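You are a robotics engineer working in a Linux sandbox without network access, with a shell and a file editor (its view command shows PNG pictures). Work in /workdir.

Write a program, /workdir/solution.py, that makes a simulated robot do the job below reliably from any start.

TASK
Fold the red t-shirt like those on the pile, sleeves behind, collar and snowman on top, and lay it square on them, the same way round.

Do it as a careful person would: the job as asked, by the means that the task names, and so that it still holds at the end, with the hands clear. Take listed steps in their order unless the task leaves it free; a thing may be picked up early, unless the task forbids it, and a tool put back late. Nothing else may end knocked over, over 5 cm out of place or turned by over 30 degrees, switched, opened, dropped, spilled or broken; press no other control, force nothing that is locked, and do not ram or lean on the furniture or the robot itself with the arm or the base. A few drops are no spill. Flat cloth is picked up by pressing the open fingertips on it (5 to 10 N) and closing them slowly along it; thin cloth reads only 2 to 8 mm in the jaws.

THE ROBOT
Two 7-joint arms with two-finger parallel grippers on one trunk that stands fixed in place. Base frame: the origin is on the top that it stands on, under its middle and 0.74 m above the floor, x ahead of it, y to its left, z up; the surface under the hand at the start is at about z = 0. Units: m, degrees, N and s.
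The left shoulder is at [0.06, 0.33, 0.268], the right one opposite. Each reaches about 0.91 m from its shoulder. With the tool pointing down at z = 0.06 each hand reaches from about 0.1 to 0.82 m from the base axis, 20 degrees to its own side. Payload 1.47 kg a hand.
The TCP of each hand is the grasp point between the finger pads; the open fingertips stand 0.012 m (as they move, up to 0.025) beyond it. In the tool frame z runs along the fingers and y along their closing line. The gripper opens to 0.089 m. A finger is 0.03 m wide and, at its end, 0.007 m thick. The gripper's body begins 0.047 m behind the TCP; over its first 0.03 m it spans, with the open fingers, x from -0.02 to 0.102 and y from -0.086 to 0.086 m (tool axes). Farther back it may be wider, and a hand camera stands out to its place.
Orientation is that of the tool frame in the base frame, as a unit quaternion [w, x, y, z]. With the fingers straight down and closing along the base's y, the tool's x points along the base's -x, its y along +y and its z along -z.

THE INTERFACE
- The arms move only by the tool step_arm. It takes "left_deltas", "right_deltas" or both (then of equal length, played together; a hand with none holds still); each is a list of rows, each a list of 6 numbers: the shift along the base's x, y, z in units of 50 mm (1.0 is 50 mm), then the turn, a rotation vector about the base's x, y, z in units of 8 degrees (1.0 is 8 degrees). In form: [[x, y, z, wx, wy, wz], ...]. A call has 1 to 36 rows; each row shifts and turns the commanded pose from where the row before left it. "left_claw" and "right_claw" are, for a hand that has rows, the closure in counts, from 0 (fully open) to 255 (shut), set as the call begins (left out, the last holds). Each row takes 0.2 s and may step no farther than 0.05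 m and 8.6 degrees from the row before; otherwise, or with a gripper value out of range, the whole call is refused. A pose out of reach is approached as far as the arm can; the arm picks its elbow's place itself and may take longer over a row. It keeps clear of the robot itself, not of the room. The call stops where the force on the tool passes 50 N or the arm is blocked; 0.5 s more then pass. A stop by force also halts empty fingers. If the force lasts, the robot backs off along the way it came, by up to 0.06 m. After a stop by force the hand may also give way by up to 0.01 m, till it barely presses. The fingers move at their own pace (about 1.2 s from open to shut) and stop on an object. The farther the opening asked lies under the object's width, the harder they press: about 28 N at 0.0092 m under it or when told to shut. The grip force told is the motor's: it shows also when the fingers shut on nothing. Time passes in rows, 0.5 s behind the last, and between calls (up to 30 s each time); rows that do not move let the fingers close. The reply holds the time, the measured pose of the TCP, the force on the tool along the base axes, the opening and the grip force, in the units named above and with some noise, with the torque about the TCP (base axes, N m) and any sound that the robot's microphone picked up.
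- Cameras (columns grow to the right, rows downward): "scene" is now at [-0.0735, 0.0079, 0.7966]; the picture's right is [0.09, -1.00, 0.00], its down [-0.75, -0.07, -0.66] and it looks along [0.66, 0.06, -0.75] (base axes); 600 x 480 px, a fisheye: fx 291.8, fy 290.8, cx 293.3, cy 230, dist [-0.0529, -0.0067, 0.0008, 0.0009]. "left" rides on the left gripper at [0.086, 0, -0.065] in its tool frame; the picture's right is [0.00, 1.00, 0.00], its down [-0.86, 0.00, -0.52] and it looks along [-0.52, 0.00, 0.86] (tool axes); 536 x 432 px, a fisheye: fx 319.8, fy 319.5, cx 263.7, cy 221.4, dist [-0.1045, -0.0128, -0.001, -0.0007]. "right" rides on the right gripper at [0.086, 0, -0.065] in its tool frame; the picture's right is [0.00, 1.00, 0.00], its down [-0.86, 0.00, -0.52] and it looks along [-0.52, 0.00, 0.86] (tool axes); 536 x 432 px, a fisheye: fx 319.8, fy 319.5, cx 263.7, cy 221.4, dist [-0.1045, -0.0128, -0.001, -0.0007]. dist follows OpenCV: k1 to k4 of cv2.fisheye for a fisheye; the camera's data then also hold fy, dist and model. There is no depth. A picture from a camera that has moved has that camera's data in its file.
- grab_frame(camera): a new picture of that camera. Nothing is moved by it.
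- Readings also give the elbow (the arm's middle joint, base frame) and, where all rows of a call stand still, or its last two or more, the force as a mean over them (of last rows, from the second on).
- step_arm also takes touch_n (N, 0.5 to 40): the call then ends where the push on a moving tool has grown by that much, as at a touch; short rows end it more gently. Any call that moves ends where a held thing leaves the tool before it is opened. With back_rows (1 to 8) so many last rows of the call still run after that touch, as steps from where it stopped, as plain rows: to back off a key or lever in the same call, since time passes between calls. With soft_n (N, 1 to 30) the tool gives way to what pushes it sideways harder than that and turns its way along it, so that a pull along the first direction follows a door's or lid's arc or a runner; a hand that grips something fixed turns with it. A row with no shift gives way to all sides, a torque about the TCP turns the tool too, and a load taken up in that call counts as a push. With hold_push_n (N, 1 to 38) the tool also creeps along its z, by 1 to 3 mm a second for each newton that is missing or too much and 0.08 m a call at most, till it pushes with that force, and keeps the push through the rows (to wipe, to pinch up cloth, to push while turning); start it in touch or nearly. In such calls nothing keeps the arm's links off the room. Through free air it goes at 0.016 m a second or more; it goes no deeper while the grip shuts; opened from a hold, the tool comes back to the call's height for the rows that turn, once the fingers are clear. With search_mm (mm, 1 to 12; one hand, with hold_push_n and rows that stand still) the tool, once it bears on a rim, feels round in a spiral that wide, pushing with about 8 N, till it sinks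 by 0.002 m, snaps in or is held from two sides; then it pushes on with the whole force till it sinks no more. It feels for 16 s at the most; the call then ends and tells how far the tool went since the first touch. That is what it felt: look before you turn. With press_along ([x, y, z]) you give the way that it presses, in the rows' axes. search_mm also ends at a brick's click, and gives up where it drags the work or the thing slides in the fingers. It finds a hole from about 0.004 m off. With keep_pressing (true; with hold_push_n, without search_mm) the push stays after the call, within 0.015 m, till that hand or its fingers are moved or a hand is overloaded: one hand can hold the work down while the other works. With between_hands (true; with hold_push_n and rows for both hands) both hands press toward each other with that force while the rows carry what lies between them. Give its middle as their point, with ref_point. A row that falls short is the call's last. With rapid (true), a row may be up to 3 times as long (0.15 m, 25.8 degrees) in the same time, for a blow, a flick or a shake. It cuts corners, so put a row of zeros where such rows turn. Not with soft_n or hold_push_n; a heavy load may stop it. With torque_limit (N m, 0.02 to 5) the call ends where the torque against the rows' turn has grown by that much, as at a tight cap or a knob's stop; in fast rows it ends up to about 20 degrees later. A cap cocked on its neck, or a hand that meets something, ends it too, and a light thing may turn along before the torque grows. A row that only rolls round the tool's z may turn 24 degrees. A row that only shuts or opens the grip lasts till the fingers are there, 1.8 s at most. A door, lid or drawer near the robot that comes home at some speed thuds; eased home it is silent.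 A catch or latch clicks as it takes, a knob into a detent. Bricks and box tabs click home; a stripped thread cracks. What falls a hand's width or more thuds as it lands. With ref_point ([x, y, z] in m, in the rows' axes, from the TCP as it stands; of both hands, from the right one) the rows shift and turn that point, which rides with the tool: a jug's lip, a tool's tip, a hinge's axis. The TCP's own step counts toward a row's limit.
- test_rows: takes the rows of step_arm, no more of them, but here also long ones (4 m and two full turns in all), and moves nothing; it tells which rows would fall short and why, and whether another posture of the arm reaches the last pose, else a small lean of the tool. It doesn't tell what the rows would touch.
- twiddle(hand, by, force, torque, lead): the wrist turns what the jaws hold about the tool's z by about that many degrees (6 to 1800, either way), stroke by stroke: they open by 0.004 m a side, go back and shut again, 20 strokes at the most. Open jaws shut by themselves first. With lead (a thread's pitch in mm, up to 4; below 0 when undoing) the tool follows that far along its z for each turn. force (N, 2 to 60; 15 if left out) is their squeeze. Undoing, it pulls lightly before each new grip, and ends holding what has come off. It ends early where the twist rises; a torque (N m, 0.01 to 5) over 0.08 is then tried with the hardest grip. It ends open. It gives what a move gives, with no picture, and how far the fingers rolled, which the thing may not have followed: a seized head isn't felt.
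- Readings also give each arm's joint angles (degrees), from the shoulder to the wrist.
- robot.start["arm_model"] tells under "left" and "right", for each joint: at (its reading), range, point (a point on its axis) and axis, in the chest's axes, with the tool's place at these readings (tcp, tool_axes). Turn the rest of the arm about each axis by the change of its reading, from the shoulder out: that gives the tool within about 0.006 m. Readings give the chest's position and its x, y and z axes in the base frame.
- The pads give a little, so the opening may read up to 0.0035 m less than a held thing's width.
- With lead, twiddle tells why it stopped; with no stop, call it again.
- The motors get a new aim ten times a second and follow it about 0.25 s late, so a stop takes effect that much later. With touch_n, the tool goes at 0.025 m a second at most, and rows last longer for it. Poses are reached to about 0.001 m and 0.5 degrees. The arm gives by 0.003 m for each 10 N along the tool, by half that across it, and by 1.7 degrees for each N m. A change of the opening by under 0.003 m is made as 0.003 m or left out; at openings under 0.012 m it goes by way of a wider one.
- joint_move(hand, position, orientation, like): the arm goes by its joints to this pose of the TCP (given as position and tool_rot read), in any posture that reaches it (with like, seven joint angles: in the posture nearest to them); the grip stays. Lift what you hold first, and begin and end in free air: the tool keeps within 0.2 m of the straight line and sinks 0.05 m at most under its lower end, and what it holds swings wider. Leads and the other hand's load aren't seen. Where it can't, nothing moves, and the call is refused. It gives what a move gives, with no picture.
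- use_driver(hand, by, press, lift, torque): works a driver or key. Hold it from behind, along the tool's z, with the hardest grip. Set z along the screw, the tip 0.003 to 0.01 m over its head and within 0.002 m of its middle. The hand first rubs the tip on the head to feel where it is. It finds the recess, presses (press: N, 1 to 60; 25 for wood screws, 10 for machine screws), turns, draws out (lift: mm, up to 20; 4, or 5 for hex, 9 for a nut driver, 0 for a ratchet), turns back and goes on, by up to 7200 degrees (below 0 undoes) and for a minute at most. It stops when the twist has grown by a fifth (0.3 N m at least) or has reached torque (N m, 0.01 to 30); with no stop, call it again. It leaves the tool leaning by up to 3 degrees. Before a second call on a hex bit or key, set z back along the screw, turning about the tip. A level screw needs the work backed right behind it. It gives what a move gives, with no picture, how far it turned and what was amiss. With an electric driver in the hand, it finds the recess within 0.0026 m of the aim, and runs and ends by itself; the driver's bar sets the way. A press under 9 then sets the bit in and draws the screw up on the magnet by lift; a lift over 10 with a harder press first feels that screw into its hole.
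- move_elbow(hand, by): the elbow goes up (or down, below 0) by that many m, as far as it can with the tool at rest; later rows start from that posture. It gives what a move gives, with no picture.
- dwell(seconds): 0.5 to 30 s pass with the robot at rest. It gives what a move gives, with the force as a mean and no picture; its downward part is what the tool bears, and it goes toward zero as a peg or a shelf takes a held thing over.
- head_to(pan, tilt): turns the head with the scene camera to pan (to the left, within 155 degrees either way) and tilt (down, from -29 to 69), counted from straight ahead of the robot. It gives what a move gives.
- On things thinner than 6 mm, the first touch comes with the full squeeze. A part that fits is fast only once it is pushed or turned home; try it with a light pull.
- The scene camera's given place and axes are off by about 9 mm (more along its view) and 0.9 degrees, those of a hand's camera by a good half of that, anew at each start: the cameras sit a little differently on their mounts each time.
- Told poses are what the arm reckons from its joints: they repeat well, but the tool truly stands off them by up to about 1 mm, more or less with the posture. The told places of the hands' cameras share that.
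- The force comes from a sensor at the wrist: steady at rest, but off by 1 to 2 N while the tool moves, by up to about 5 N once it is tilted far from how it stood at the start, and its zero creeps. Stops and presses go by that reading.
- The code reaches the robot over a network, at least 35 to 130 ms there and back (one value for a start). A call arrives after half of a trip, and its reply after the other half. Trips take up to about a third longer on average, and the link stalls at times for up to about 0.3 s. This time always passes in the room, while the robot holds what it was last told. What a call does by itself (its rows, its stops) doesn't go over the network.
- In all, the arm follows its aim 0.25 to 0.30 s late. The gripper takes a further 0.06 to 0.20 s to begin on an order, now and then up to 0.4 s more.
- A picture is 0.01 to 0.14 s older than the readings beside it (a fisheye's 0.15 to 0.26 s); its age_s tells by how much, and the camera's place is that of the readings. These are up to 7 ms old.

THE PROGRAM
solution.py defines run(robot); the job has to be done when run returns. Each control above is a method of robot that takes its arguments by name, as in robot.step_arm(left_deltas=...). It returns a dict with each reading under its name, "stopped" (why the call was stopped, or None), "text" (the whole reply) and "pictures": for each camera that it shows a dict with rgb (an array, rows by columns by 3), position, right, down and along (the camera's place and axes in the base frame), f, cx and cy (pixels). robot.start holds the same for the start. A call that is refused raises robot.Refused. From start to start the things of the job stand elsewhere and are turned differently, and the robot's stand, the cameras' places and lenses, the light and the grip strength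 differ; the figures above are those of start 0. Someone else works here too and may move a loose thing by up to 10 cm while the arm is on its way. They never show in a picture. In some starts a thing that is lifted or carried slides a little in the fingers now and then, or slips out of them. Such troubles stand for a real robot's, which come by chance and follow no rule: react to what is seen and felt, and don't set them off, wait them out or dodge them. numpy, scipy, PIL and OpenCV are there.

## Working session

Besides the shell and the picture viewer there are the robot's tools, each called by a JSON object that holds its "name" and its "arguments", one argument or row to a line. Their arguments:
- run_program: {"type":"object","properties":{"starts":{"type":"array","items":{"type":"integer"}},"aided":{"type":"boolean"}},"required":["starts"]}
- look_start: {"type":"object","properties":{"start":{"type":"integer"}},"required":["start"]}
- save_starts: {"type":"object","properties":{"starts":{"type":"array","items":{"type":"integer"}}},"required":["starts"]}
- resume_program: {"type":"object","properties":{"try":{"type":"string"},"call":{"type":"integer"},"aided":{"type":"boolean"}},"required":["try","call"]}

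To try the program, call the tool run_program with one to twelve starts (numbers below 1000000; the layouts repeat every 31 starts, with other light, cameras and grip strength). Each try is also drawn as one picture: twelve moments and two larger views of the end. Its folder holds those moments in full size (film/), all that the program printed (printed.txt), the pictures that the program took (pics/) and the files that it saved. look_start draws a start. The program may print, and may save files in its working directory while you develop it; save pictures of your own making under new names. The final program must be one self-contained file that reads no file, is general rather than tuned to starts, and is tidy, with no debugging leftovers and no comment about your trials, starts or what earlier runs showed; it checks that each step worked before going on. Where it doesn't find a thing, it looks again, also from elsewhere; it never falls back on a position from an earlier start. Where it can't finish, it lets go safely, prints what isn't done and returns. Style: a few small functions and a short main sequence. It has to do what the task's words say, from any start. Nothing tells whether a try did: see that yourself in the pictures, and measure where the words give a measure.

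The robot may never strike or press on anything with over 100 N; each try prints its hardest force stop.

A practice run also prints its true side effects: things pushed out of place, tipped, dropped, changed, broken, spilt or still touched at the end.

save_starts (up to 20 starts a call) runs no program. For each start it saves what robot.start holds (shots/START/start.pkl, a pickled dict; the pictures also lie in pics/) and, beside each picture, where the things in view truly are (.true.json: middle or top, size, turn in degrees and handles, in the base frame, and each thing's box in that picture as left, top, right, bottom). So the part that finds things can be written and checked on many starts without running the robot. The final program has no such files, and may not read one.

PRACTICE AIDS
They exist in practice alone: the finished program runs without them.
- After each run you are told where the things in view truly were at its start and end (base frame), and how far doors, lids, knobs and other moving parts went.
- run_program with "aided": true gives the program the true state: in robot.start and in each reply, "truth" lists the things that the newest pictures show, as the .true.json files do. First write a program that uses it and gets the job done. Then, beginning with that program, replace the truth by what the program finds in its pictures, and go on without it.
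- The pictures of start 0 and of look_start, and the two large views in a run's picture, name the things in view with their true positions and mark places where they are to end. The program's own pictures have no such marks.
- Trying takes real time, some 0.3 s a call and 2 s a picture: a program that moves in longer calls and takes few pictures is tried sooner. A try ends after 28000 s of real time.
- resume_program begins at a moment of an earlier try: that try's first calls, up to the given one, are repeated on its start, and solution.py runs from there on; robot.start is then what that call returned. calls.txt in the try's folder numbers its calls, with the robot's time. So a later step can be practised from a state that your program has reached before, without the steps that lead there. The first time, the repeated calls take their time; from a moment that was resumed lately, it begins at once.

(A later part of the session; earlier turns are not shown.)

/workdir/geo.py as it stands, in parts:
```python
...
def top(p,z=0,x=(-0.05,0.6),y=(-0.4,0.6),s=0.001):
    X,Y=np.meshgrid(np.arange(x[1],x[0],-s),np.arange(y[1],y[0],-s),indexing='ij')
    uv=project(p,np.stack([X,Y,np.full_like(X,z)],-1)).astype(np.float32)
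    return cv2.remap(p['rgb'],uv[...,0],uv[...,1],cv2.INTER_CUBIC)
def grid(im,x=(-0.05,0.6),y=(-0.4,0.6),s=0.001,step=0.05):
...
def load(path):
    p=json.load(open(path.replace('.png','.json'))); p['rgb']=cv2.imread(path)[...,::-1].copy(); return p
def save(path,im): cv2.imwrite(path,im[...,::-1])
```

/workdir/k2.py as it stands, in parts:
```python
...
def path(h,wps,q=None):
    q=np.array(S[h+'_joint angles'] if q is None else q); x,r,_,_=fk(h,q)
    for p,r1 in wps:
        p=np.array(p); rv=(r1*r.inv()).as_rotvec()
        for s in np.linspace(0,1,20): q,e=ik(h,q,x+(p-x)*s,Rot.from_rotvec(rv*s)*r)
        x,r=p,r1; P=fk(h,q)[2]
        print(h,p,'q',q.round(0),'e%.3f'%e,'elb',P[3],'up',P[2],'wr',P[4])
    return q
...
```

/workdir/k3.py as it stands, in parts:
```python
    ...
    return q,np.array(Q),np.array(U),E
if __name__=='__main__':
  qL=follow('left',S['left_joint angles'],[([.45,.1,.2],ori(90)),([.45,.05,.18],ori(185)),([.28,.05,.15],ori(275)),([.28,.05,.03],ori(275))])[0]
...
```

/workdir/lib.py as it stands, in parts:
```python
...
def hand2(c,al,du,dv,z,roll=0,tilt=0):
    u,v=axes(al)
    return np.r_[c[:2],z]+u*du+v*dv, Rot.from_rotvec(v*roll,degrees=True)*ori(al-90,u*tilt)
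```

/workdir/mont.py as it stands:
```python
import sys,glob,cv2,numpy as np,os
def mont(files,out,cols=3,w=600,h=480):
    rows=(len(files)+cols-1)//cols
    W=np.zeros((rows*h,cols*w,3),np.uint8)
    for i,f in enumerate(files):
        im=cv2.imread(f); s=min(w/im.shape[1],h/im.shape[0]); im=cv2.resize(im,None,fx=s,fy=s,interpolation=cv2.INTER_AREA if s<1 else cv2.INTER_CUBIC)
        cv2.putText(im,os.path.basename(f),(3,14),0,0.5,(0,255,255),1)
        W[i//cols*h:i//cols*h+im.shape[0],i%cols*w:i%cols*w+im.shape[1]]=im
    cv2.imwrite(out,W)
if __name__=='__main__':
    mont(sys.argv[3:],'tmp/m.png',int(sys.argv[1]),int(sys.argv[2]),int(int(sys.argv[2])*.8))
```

```bash
cd /workdir; cut -c1-330 runs/008_start2/log.txt; ls runs/008_start2/pics/ | grep png | tr '\n' ' '; python3 mont.py 6 330 $(ls runs/008_start2/pics/*.png | tail -24)
```

```text
1 step_arm t=39.5  | l [0.267,0.091,0.2] Fz-0.1 w0.0471 g0.2 q[31,-30,16,149,9,61,136] | r [0.283,-0.125,0.2] Fz0.3 w0.0471 g0.1 q[104,-96,-61,157,-60,82,-10]
2 step_arm t=41.5  | l [0.271,0.04,0.042] Fz0.2 w0.0471 g0.1 q[31,0,23,155,8,21,140] | r [0.279,-0.074,0.046] Fz0.3 w0.0471 g0.1 q[109,-93,-98,160,-96,65,-5]
   truth centre=[0.256,-0.018,0.008] corners=[[0.463,-0.085,0.005],[0.452,0.077,0.006],[0.076,0.049,0.006],[0.099,-0.112,0.007]] top_z=0.026 own_corners=[[0.462,-0.039,0.002],[0.451,0.01,0.001],[0.181,-0.075,0.001],[0.155,-0.005,0.006]] neck=[0.08,-0.024,0.002]
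3 step_arm t=43.5  | l [0.271,0.039,0.028] Fz4.6 w0.0471 g0.8 q[31,3,22,155,5,18,142] | r [0.279,-0.076,0.032] Fz1.2 w0.0471 g0.5 q[109,-92,-101,160,-99,64,-5]
    ! the right forearm leant on something, up to 7 N
4 step_arm t=49.2  | l [0.272,0.039,0.03] Fz6.3 w0.0065 g19.5 q[31,3,22,156,7,18,141] | r [0.279,-0.075,0.032] Fz7.2 w0.0076 g13.2 q[109,-92,-101,160,-99,63,-5]
    ! the right forearm leant on something, up to 8 N
   truth centre=[0.262,-0.018,0.007] corners=[[0.441,-0.094,0.005],[0.436,0.068,0.01],[0.099,0.053,0.006],[0.122,-0.109,0.008]] top_z=0.027 own_corners=[[0.442,-0.048,0.002],[0.433,0.004,0.001],[0.198,-0.077,0.001],[0.178,-0.003,0.006]] neck=[0.102,-0.021,0.002]
5 step_arm t=51.6  | l [0.269,0.042,0.117] Fz-0.1 w0.0061 g18.2 q[32,-15,22,153,14,38,136] | r [0.278,-0.076,0.12] Fz0.0 w0.0076 g13.0 q[110,-92,-80,160,-79,71,-4]
   truth centre=[0.267,-0.017,0.037] corners=[[0.399,-0.095,0.002],[0.396,0.066,0.006],[0.125,0.044,0.008],[0.158,-0.107,0.001]] top_z=0.114 own_corners=[[0.398,-0.049,0.002],[0.389,0.0,0.001],[0.248,-0.067,0.001],[0.219,0.004,0.007]] neck=[0.136,-0.021,0.002]
6 step_arm t=54.7  | l [0.27,0.04,0.279] Fz-0.6 w0.0061 g18.9 q[31,-28,18,135,12,69,138] | r [0.279,-0.076,0.283] Fz0.2 w0.0076 g12.8 q[120,-86,-50,145,-52,83,-2]
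   truth centre=[0.273,-0.018,0.179] corners=[[0.328,-0.096,0.1],[0.325,0.061,0.096],[0.206,0.054,0.091],[0.238,-0.109,0.101]] top_z=0.276 own_corners=[[0.3,-0.067,0.088],[0.295,0.009,0.089],[0.28,-0.016,0.118],[0.264,-0.023,0.129]] neck=[0.229,-0.018,0.081]
(0.276, 0.336) 31 30 30 L every row is in reach R right hand would fall short: row 2, 3 (row 2: joint 1 at its end (1 is at the shoulder); short by 0.079 m and 10.0 degrees; no clear posture reaches the last pose from here; it does with the tool turned by [22.0, -9.0, -18.0] degrees about the base axes)
(0.276, 0.336) 31 55 20 L every row is in reach R right hand would fall short: row 2, 3 (row 2: the arm would meet the other arm; short by 0.169 m and 16.0 degrees; no clear posture reaches the last pose from here; it does with the tool turned by [24.0, -8.0, -16.0] degrees about the base axes)
(0.272, 0.386) 25 30 30 L every row is in reach R right hand would fall short: row 2, 3 (row 2: the arm would meet the other arm; short by 0.204 m and 18.0 degrees; no clear posture reaches the last pose from here; it does with the tool turned by [21.0, -12.0, -18.0] degrees about the base axes)
(0.272, 0.386) 25 55 20 L every row is in reach R right hand would fall short: row 2, 3 (row 2: the arm would meet the other arm; short by 0.226 m and 16.0 degrees; no clear posture reaches the last pose from here; it does with the tool turned by [23.0, -10.0, -16.0] degrees about the base axes)
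(0.25, 0.424) -20 30 30 L every row is in reach R right hand would fall short: row 2, 3 (row 2: the arm would meet the other arm; short by 0.345 m and 25.0 degrees; no clear posture reaches the last pose from here; it does with the tool turned by [-14.0, -5.0, 1.0] degrees about the base axes)
(0.25, 0.424) -20 55 20 L every row is in reach R right hand would fall short: row 2, 3 (row 2: the arm would meet the other arm; short by 0.358 m and 22.0 degrees; no clear posture reaches the last pose from here; it does with the tool turned by [13.0, -5.0, -5.0] degrees about the base axes)
(0.286, 0.363) -28 30 30 L every row is in reach R right hand would fall short: row 2, 3 (row 2: the arm would meet the other arm; short by 0.286 m and 27.0 degrees; no clear posture reaches the last pose from here; it does with the tool turned by [9.0, 10.0, 5.0] degrees about the base axes)
(0.286, 0.363) -28 55 20 L every row is in reach R right hand would fall short: row 2, 3 (row 2: the arm would meet the other arm; short by 0.302 m and 25.0 degrees; no clear posture reaches the last pose from here; it does with the tool turned by [8.0, 11.0, 6.0] degrees about the base axes)
(0.28, 0.35) 22 30 30 L every row is in reach R right hand would fall short: row 2, 3 (row 2: the arm would meet the other arm; short by 0.178 m and 17.0 degrees; no clear posture reaches the last pose from here; it does with the tool turned by [24.0, 10.0, -15.0] degrees about the base axes)
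(0.28, 0.35) 22 55 20 L every row is in reach R right hand would fall short: row 2, 3 (row 2: the arm would meet the other arm; short by 0.194 m and 14.0 degrees; no clear posture reaches the last pose from here; it does with the tool turned by [11.0, -6.0, -8.0] degrees about the base axes)
(0.357, 0.366) 7 30 30 L every row is in reach R right hand would fall short: row 2, 3 (row 2: joint 1 at its end (1 is at the shoulder); short by 0.093 m and 8.0 degrees; no clear posture reaches the last pose from here; it does with the tool turned by [26.0, 3.0, -15.0] degrees about the base axes)
(0.357, 0.366) 7 55 20 L every row is in reach R right hand would fall short: row 2, 3 (row 2: the arm would meet the other arm; short by 0.175 m and 10.0 degrees; no clear posture reaches the last pose from here; it does with the tool turned by [10.0, -9.0, -8.0] degrees about the base axes)
(0.269, 0.375) 2 30 30 L every row is in reach R right hand would fall short: row 2, 3 (row 2: the arm would meet the other arm; short by 0.249 m and 18.0 degrees; another posture of the arm reaches the last pose)
(0.269, 0.375) 2 55 20 L every row is in reach R right hand would fall short: row 2, 3 (row 2: the arm would meet the other arm; short by 0.261 m and 12.0 degrees; another posture of the arm reaches the last pose)
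7 step_arm t=64.0  | l [0.224,0.398,0.28] Fz-0.2 w0.0061 g18.5 q[21,-34,-25,136,-14,111,84] | r [0.202,0.284,0.283] Fz0.3 w0.0076 g12.1 q[87,18,-25,97,54,59,-32]
   truth centre=[0.194,0.344,0.185] corners=[[0.251,0.416,0.095],[0.145,0.427,0.102],[0.135,0.257,0.116],[0.213,0.255,0.1]] top_z=0.278 own_corners=[[0.199,0.292,0.092],[0.228,0.365,0.093],[0.203,0.347,0.123],[0.185,0.345,0.136]] neck=[0.153,0.352,0.09]
8 step_arm t=67.4  | l [0.293,0.384,0.179] Fz0.1 w0.0061 g17.9 q[24,-13,-30,137,-10,89,80] | r [0.27,0.27,0.184] Fz0.6 w0.0076 g12.3 q[78,28,-22,98,63,59,-48]
   truth centre=[0.241,0.334,0.101] corners=[[0.3,0.405,0.064],[0.18,0.417,0.033],[0.176,0.251,0.058],[0.268,0.244,0.09]] top_z=0.18 own_corners=[[0.195,0.292,0.063],[0.224,0.364,0.065],[0.228,0.338,0.066],[0.208,0.334,0.062]] neck=[0.173,0.35,0.018]
9 step_arm t=70.5  | l [0.381,0.366,0.106] Fz0.3 w0.0061 g17.9 q[26,13,-31,125,2,79,73] | r [0.358,0.252,0.107] Fz0.9 w0.0076 g12.2 q[68,42,-22,88,66,64,-57]
   truth centre=[0.288,0.325,0.079] corners=[[0.379,0.393,0.093],[0.198,0.415,0.081],[0.19,0.246,0.069],[0.352,0.23,0.089]] top_z=0.103 own_corners=[[0.204,0.291,0.065],[0.232,0.366,0.077],[0.235,0.344,0.07],[0.234,0.334,0.084]] neck=[0.193,0.351,0.063]
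10 step_arm t=72.3  | l [0.38,0.366,0.105] Fz0.1 w0.03 g0.0 q[26,13,-31,125,2,79,73] | r [0.358,0.252,0.107] Fz0.8 w0.0296 g0.1 q[68,42,-22,88,66,64,-57]
11 step_arm t=74.2  | l [0.41,0.361,0.2] Fz0.1 w0.03 g0.0 q[27,-5,-31,125,-3,80,78] | r [0.389,0.246,0.203] Fz0.4 w0.0296 g0.1 q[75,33,-30,87,53,61,-50]
12 step_arm t=77.0  | l [0.33,0.33,0.3] Fz0.1 w0.0883 g0.1 q[33,-22,-28,122,-6,102,59] | r [0.349,-0.049,0.25] Fz0.0 w0.0887 g0.1 q[87,-18,-38,128,-12,67,-36]
   truth centre=[0.288,0.325,0.078] corners=[[0.384,0.393,0.084],[0.196,0.415,0.076],[0.189,0.246,0.068],[0.358,0.229,0.084]] top_z=0.101 own_corners=[[0.204,0.291,0.065],[0.23,0.367,0.074],[0.235,0.344,0.068],[0.233,0.334,0.082]] neck=[0.192,0.351,0.063]
021_scene.png 024_scene.png 025_left.png 026_right.png 030_scene.png 031_left.png 032_right.png 034_scene.png 035_left.png 036_right.png 038_scene.png 039_left.png 040_right.png 071_scene.png 072_left.png 073_right.png 075_scene.png 076_left.png 077_right.png 079_scene.png 080_left.png 081_right.png 086_scene.png 087_left.png 088_right.png 
```

View /workdir/tmp/m.png

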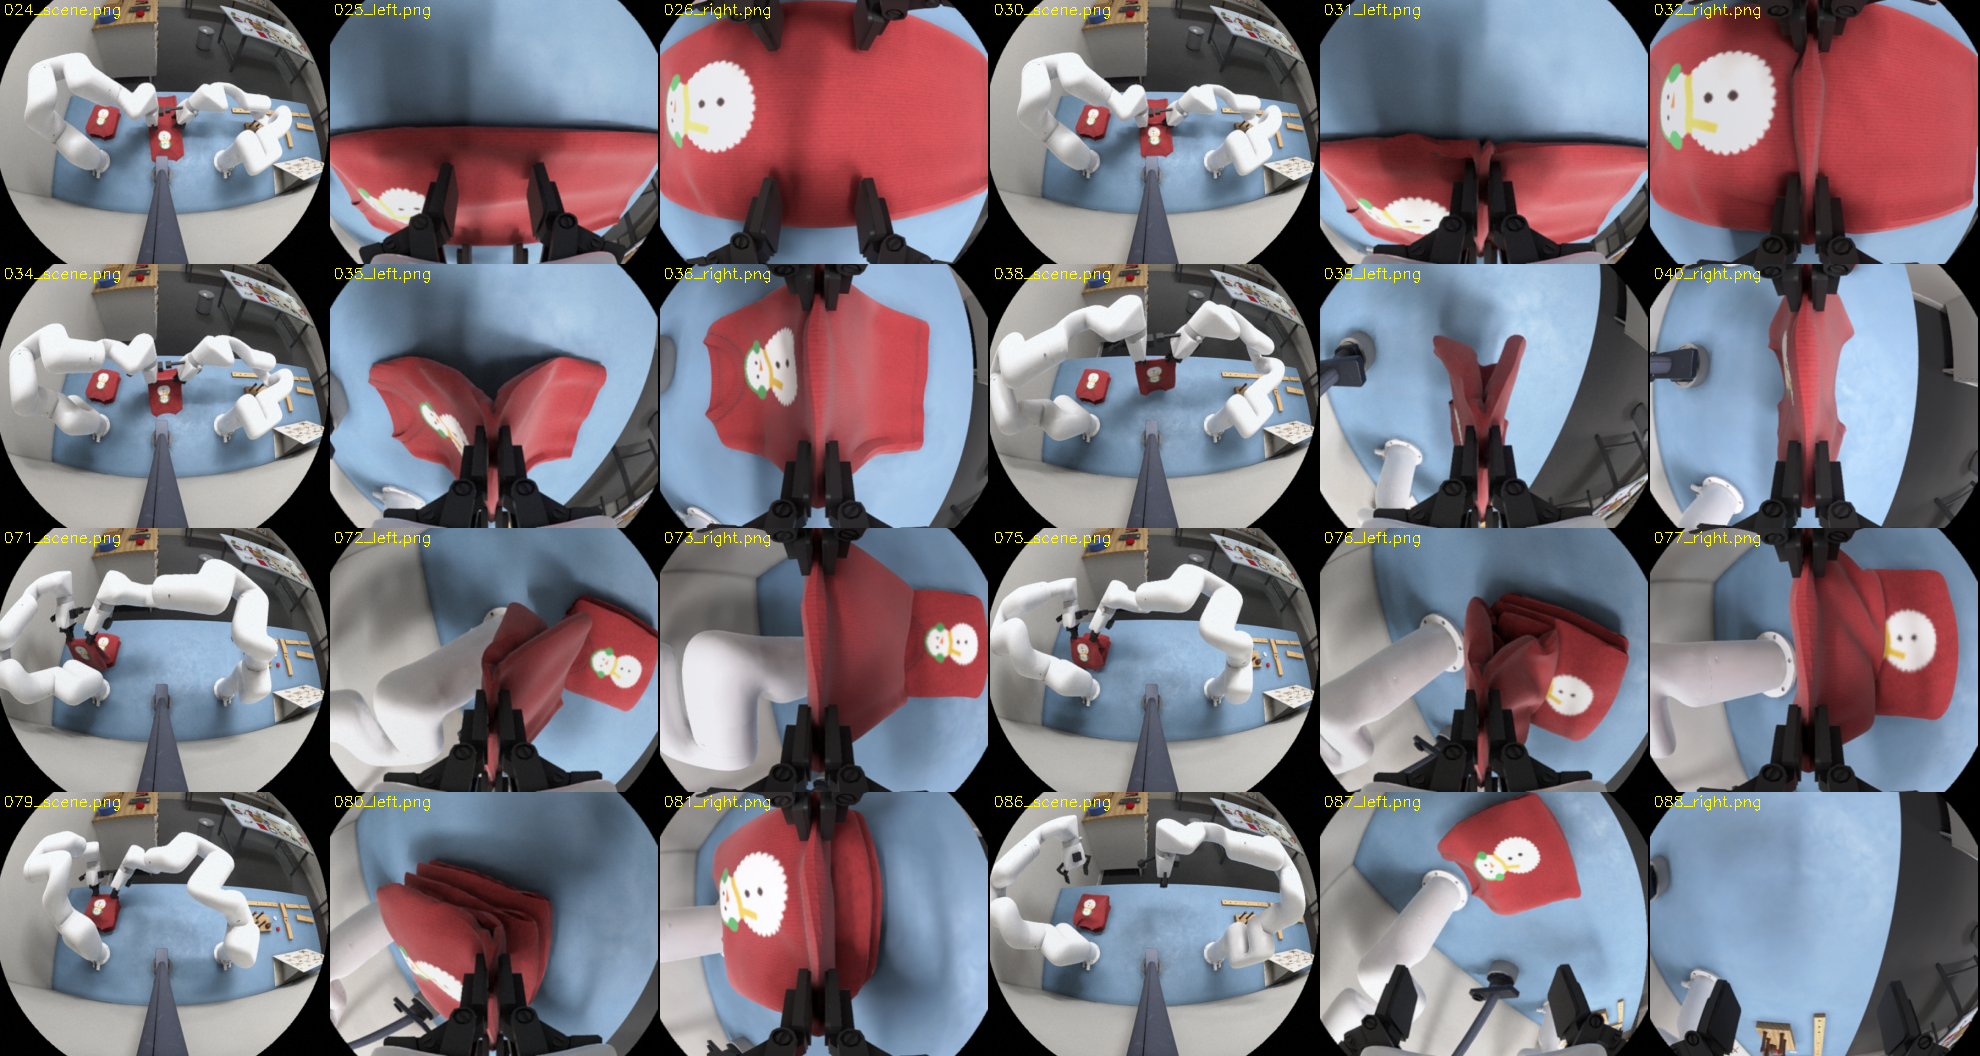

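```bash
cd /workdir; python3 - <<'E'
from geo import *
d='runs/008_start2/pics/'
p=load(d+'087_left.png'); s=load(d+'086_scene.png')
kw=dict(x=(0.12,0.45),y=(0.16,0.5),s=0.0005)
a=grid(top(p,0.09,**kw),**kw); b=grid(top(s,0.09,**kw),**kw)
c=cv2.resize(load(d+'076_left.png')['rgb'],(820,660))
save('tmp/t.png',np.hstack([a[:660],b[:660],c[:,100:720]]))
E
```

```text
(no output)
```

View /workdir/tmp/t.png

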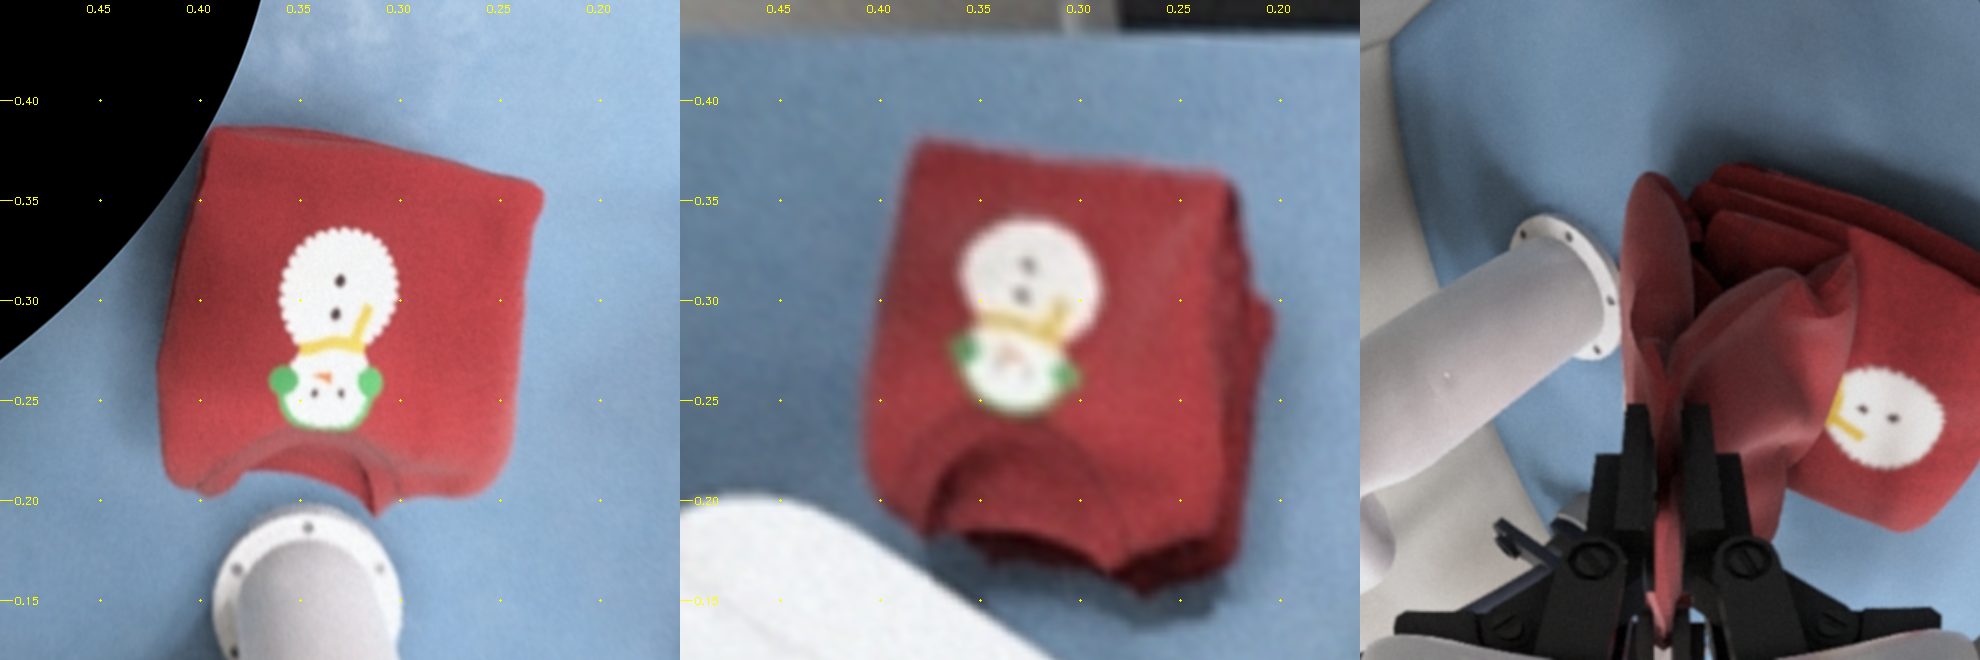

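```bash
cd /workdir; cat > k5.py <<'E'
from k3 import *
from lib import hand2
def span(h,pose):
    p,r=pose; z=r.apply([0,0,1]); d=np.array([0.06,0.33 if h=='left' else -0.33,0.268])-(p-0.247*z)
    a=d@z; return np.hypot(np.linalg.norm(d-a*z)-0.076,a)
if __name__=='__main__':
  for i,(c,al) in enumerate(piles):
    s=f'{i:2d} {c} {al:4.0f} '
    for T in (25,35,45):
        for du,z in((-0.11,0.25),(0.085,0.105)):
            ok=[ro for ro in range(-40,61,5) if span('right',hand2(c,al,du,-0.06,z,ro,T))<0.635]
            s+=f'{max(ok) if ok else -99:4d}'
        s+=' |'
    p=hand2(c,al,-0.11,0.06,0.25)[0]
    print(s,'left tcp-shoulder %.3f'%np.hypot(p[0]-.06,p[1]-.33))
E
python3 k5.py
python3 - <<'E'
import sys; sys.path.insert(0,'/workdir')
from geo import *
import pickle
# triangulate room features seen by the hand cameras
ims=[]
for k,c in ((1,'left'),(7,'left'),(4,'right')):
    d=pickle.load(open(f'/workdir/shots/{k}/start.pkl','rb')); p=d['pictures'][c]; print(p['position']); ims.append(p['rgb'])
save('/workdir/tmp/t.png',np.hstack(ims))
E
```

```text
 0 [0.268, 0.35]  -14   60  60 |  60  60 |  60  60 | left tcp-shoulder 0.156
 1 [0.25, 0.424]  -20   60  60 |  60  60 |  60  60 | left tcp-shoulder 0.216
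 2 [0.281, 0.327]  -11   60  60 |  60  60 |  60  60 | left tcp-shoulder 0.146
 3 [0.285, 0.364]    0   60  45 |  60  60 |  60  60 | left tcp-shoulder 0.149
 4 [0.309, 0.38]    6   60  20 |  60  35 |  60  55 | left tcp-shoulder 0.166
 5 [0.314, 0.307]  -26   60  60 |  60  60 |  60  60 | left tcp-shoulder 0.198
 6 [0.364, 0.334]   -2   60  35 |  60  50 |  60  60 | left tcp-shoulder 0.208
 7 [0.322, 0.289]   -7   60  60 |  60  60 |  60  60 | left tcp-shoulder 0.163
 8 [0.293, 0.384]   -2   60  40 |  60  60 |  60  60 | left tcp-shoulder 0.172
 9 [0.318, 0.307]   25   60  10 |  60  20 |  60  25 | left tcp-shoulder 0.134
10 [0.337, 0.364]  -24   60  60 |  60  60 |  60  60 | left tcp-shoulder 0.241
11 [0.315, 0.356]   -1   60  40 |  60  60 |  60  60 | left tcp-shoulder 0.170
12 [0.369, 0.286]    4   60  35 |  60  45 |  60  60 | left tcp-shoulder 0.195
13 [0.322, 0.348]    6   60  25 |  60  40 |  60  60 | left tcp-shoulder 0.161
14 [0.354, 0.3]   13   60  20 |  60  30 |  60  40 | left tcp-shoulder 0.173
15 [0.285, 0.386]    8   60  20 |  60  35 |  60  55 | left tcp-shoulder 0.147
16 [0.276, 0.336]   31   60   5 |  60  10 |  60  20 | left tcp-shoulder 0.091
17 [0.307, 0.351]  -17   60  60 |  60  60 |  60  60 | left tcp-shoulder 0.194
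18 [0.348, 0.279]  -10   60  60 |  60  60 |  60  60 | left tcp-shoulder 0.192
19 [0.343, 0.379]   -3   60  25 |  60  45 |  60  60 | left tcp-shoulder 0.210
20 [0.28, 0.35]   22   60  10 |  60  20 |  60  30 | left tcp-shoulder 0.102
21 [0.336, 0.277]    1   60  50 |  60  60 |  60  60 | left tcp-shoulder 0.165
22 [0.322, 0.366]    0   60  30 |  60  50 |  60  60 | left tcp-shoulder 0.180
23 [0.357, 0.366]    7   60  10 |  60  20 |  60  35 | left tcp-shoulder 0.198
24 [0.272, 0.386]   25   55   0 |  60   5 |  60  15 | left tcp-shoulder 0.108
25 [0.269, 0.375]    2   60  40 |  60  60 |  60  60 | left tcp-shoulder 0.140
26 [0.286, 0.363]  -28   60  60 |  60  60 |  60  60 | left tcp-shoulder 0.209
27 [0.33, 0.325]    4   60  35 |  60  50 |  60  60 | left tcp-shoulder 0.163
28 [0.307, 0.342]   10   60  25 |  60  40 |  60  55 | left tcp-shoulder 0.138
29 [0.327, 0.375]    9   60  10 |  60  25 |  60  40 | left tcp-shoulder 0.173
30 [0.365, 0.293]    2   60  35 |  60  50 |  60  60 | left tcp-shoulder 0.194
[0.3088 0.2402 0.348 ]
[0.4267 0.1067 0.3103]
[ 0.3966 -0.2982  0.3078]
```

View /workdir/tmp/t.png

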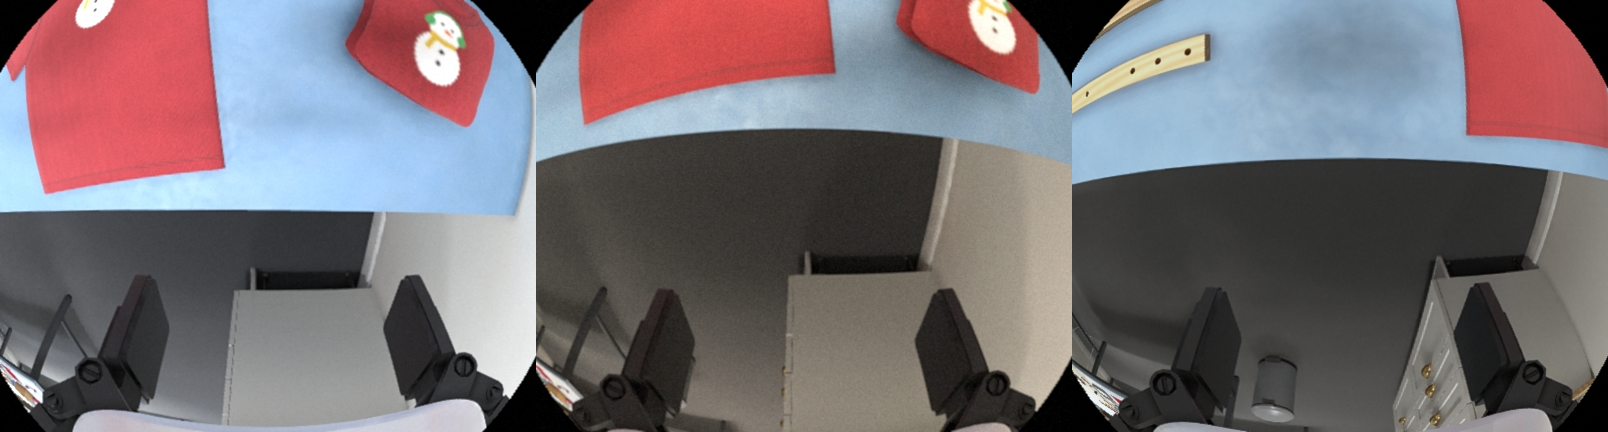

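```bash
cd /workdir; cat > v1.py <<'E'
from geo import *
import pickle
from scipy import ndimage as ni
np.set_printoptions(precision=1,suppress=True,linewidth=150)
E=[];C=[]
for i in range(32):
    d=pickle.load(open(f'shots/{i}/start.pkl','rb')); t=json.load(open(f'shots/{i}/pics/000_scene.true.json'))
    s=[o for o in t['things'] if o['name']=='red t-shirt'][0]
    for c,k in (('left',1),('right',0)):
        p=d['pictures'][c]; cor=np.array(s['corners'][k][:2])
        kw=dict(x=(cor[0]-.04,cor[0]+.03),y=(cor[1]-.04,cor[1]+.04),s=0.0005)
        im=top(p,0.003,**kw).astype(float); m=im[...,0]>1.15*im[...,2]+10
        rr,cc=np.nonzero(m)
        if len(rr)<100: continue
        P=np.c_[kw['x'][1]-rr*.0005,kw['y'][1]-cc*.0005]; j=np.argmax(P@[1,1 if k else -1]); E.append((P[j]-cor)*1000)
        C.append([*np.median(im[m],0),*np.median(im[ni.binary_erosion(~m,iterations=8)&(im.sum(-1)>200)],0)])
E=np.array(E); print(E.mean(0),E.std(0),np.abs(E).max(0)); print(E.T)
C=np.array(C); print(C.min(0),C.max(0)); print((C[:,0]/C[:,1]).min(),(C[:,0]/C[:,2]).min(),(C[:,3]/C[:,4]).max()*100)
E
python3 v1.py
```

```text
[-0.6 -0.4] [4.4 3.8] [ 8.5 11. ]
[[ -2.5   1.5  -2.5  -1.5   1.    4.5   1.5   0.5   3.5  -0.5   4.    1.   -8.5  -4.5   0.5  -1.5   7.5  -6.5  -1.5  -5.5   1.    6.    6.    4.5
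    2.5   8.5   8.5  -3.5  -3.5  -2.5  -8.    5.   -4.5  -1.5  -6.5   1.   -7.5  -1.   -2.5  -8.    7.5  -4.5   5.5  -0.5   4.5  -5.5  -1.5   3.
   -0.    0.   -0.5  -1.5  -4.5   4.   -5.5  -8.5  -0.5  -1.    2.5  -3.    3.5  -3.5  -7.5  -3.5]
 [  1.   -1.    6.    3.5  -1.5   2.5  -5.5  -4.5   3.    3.   -2.5   7.   -3.5   4.    2.   -5.5  -5.    2.   -3.5   1.5  -1.    0.   -0.5  -6.5
   -5.5  -0.5   2.5   4.5   5.   -2.   -3.    3.5   5.    3.   -3.5  -2.   -1.5   3.   -5.   -2.5  -6.    1.5   3.5  -1.   -5.    0.    2.    0.
   -2.  -11.   -4.    3.5  -4.    1.5  -5.5   3.5  -4.5   1.5  -2.5   3.    3.    3.    5.   -5.5]]
[155.  56.  54. 128. 149. 157.] [254. 106. 105. 229. 255. 255.]
2.3962264150943398 2.2083333333333335 91.2751677852349
```

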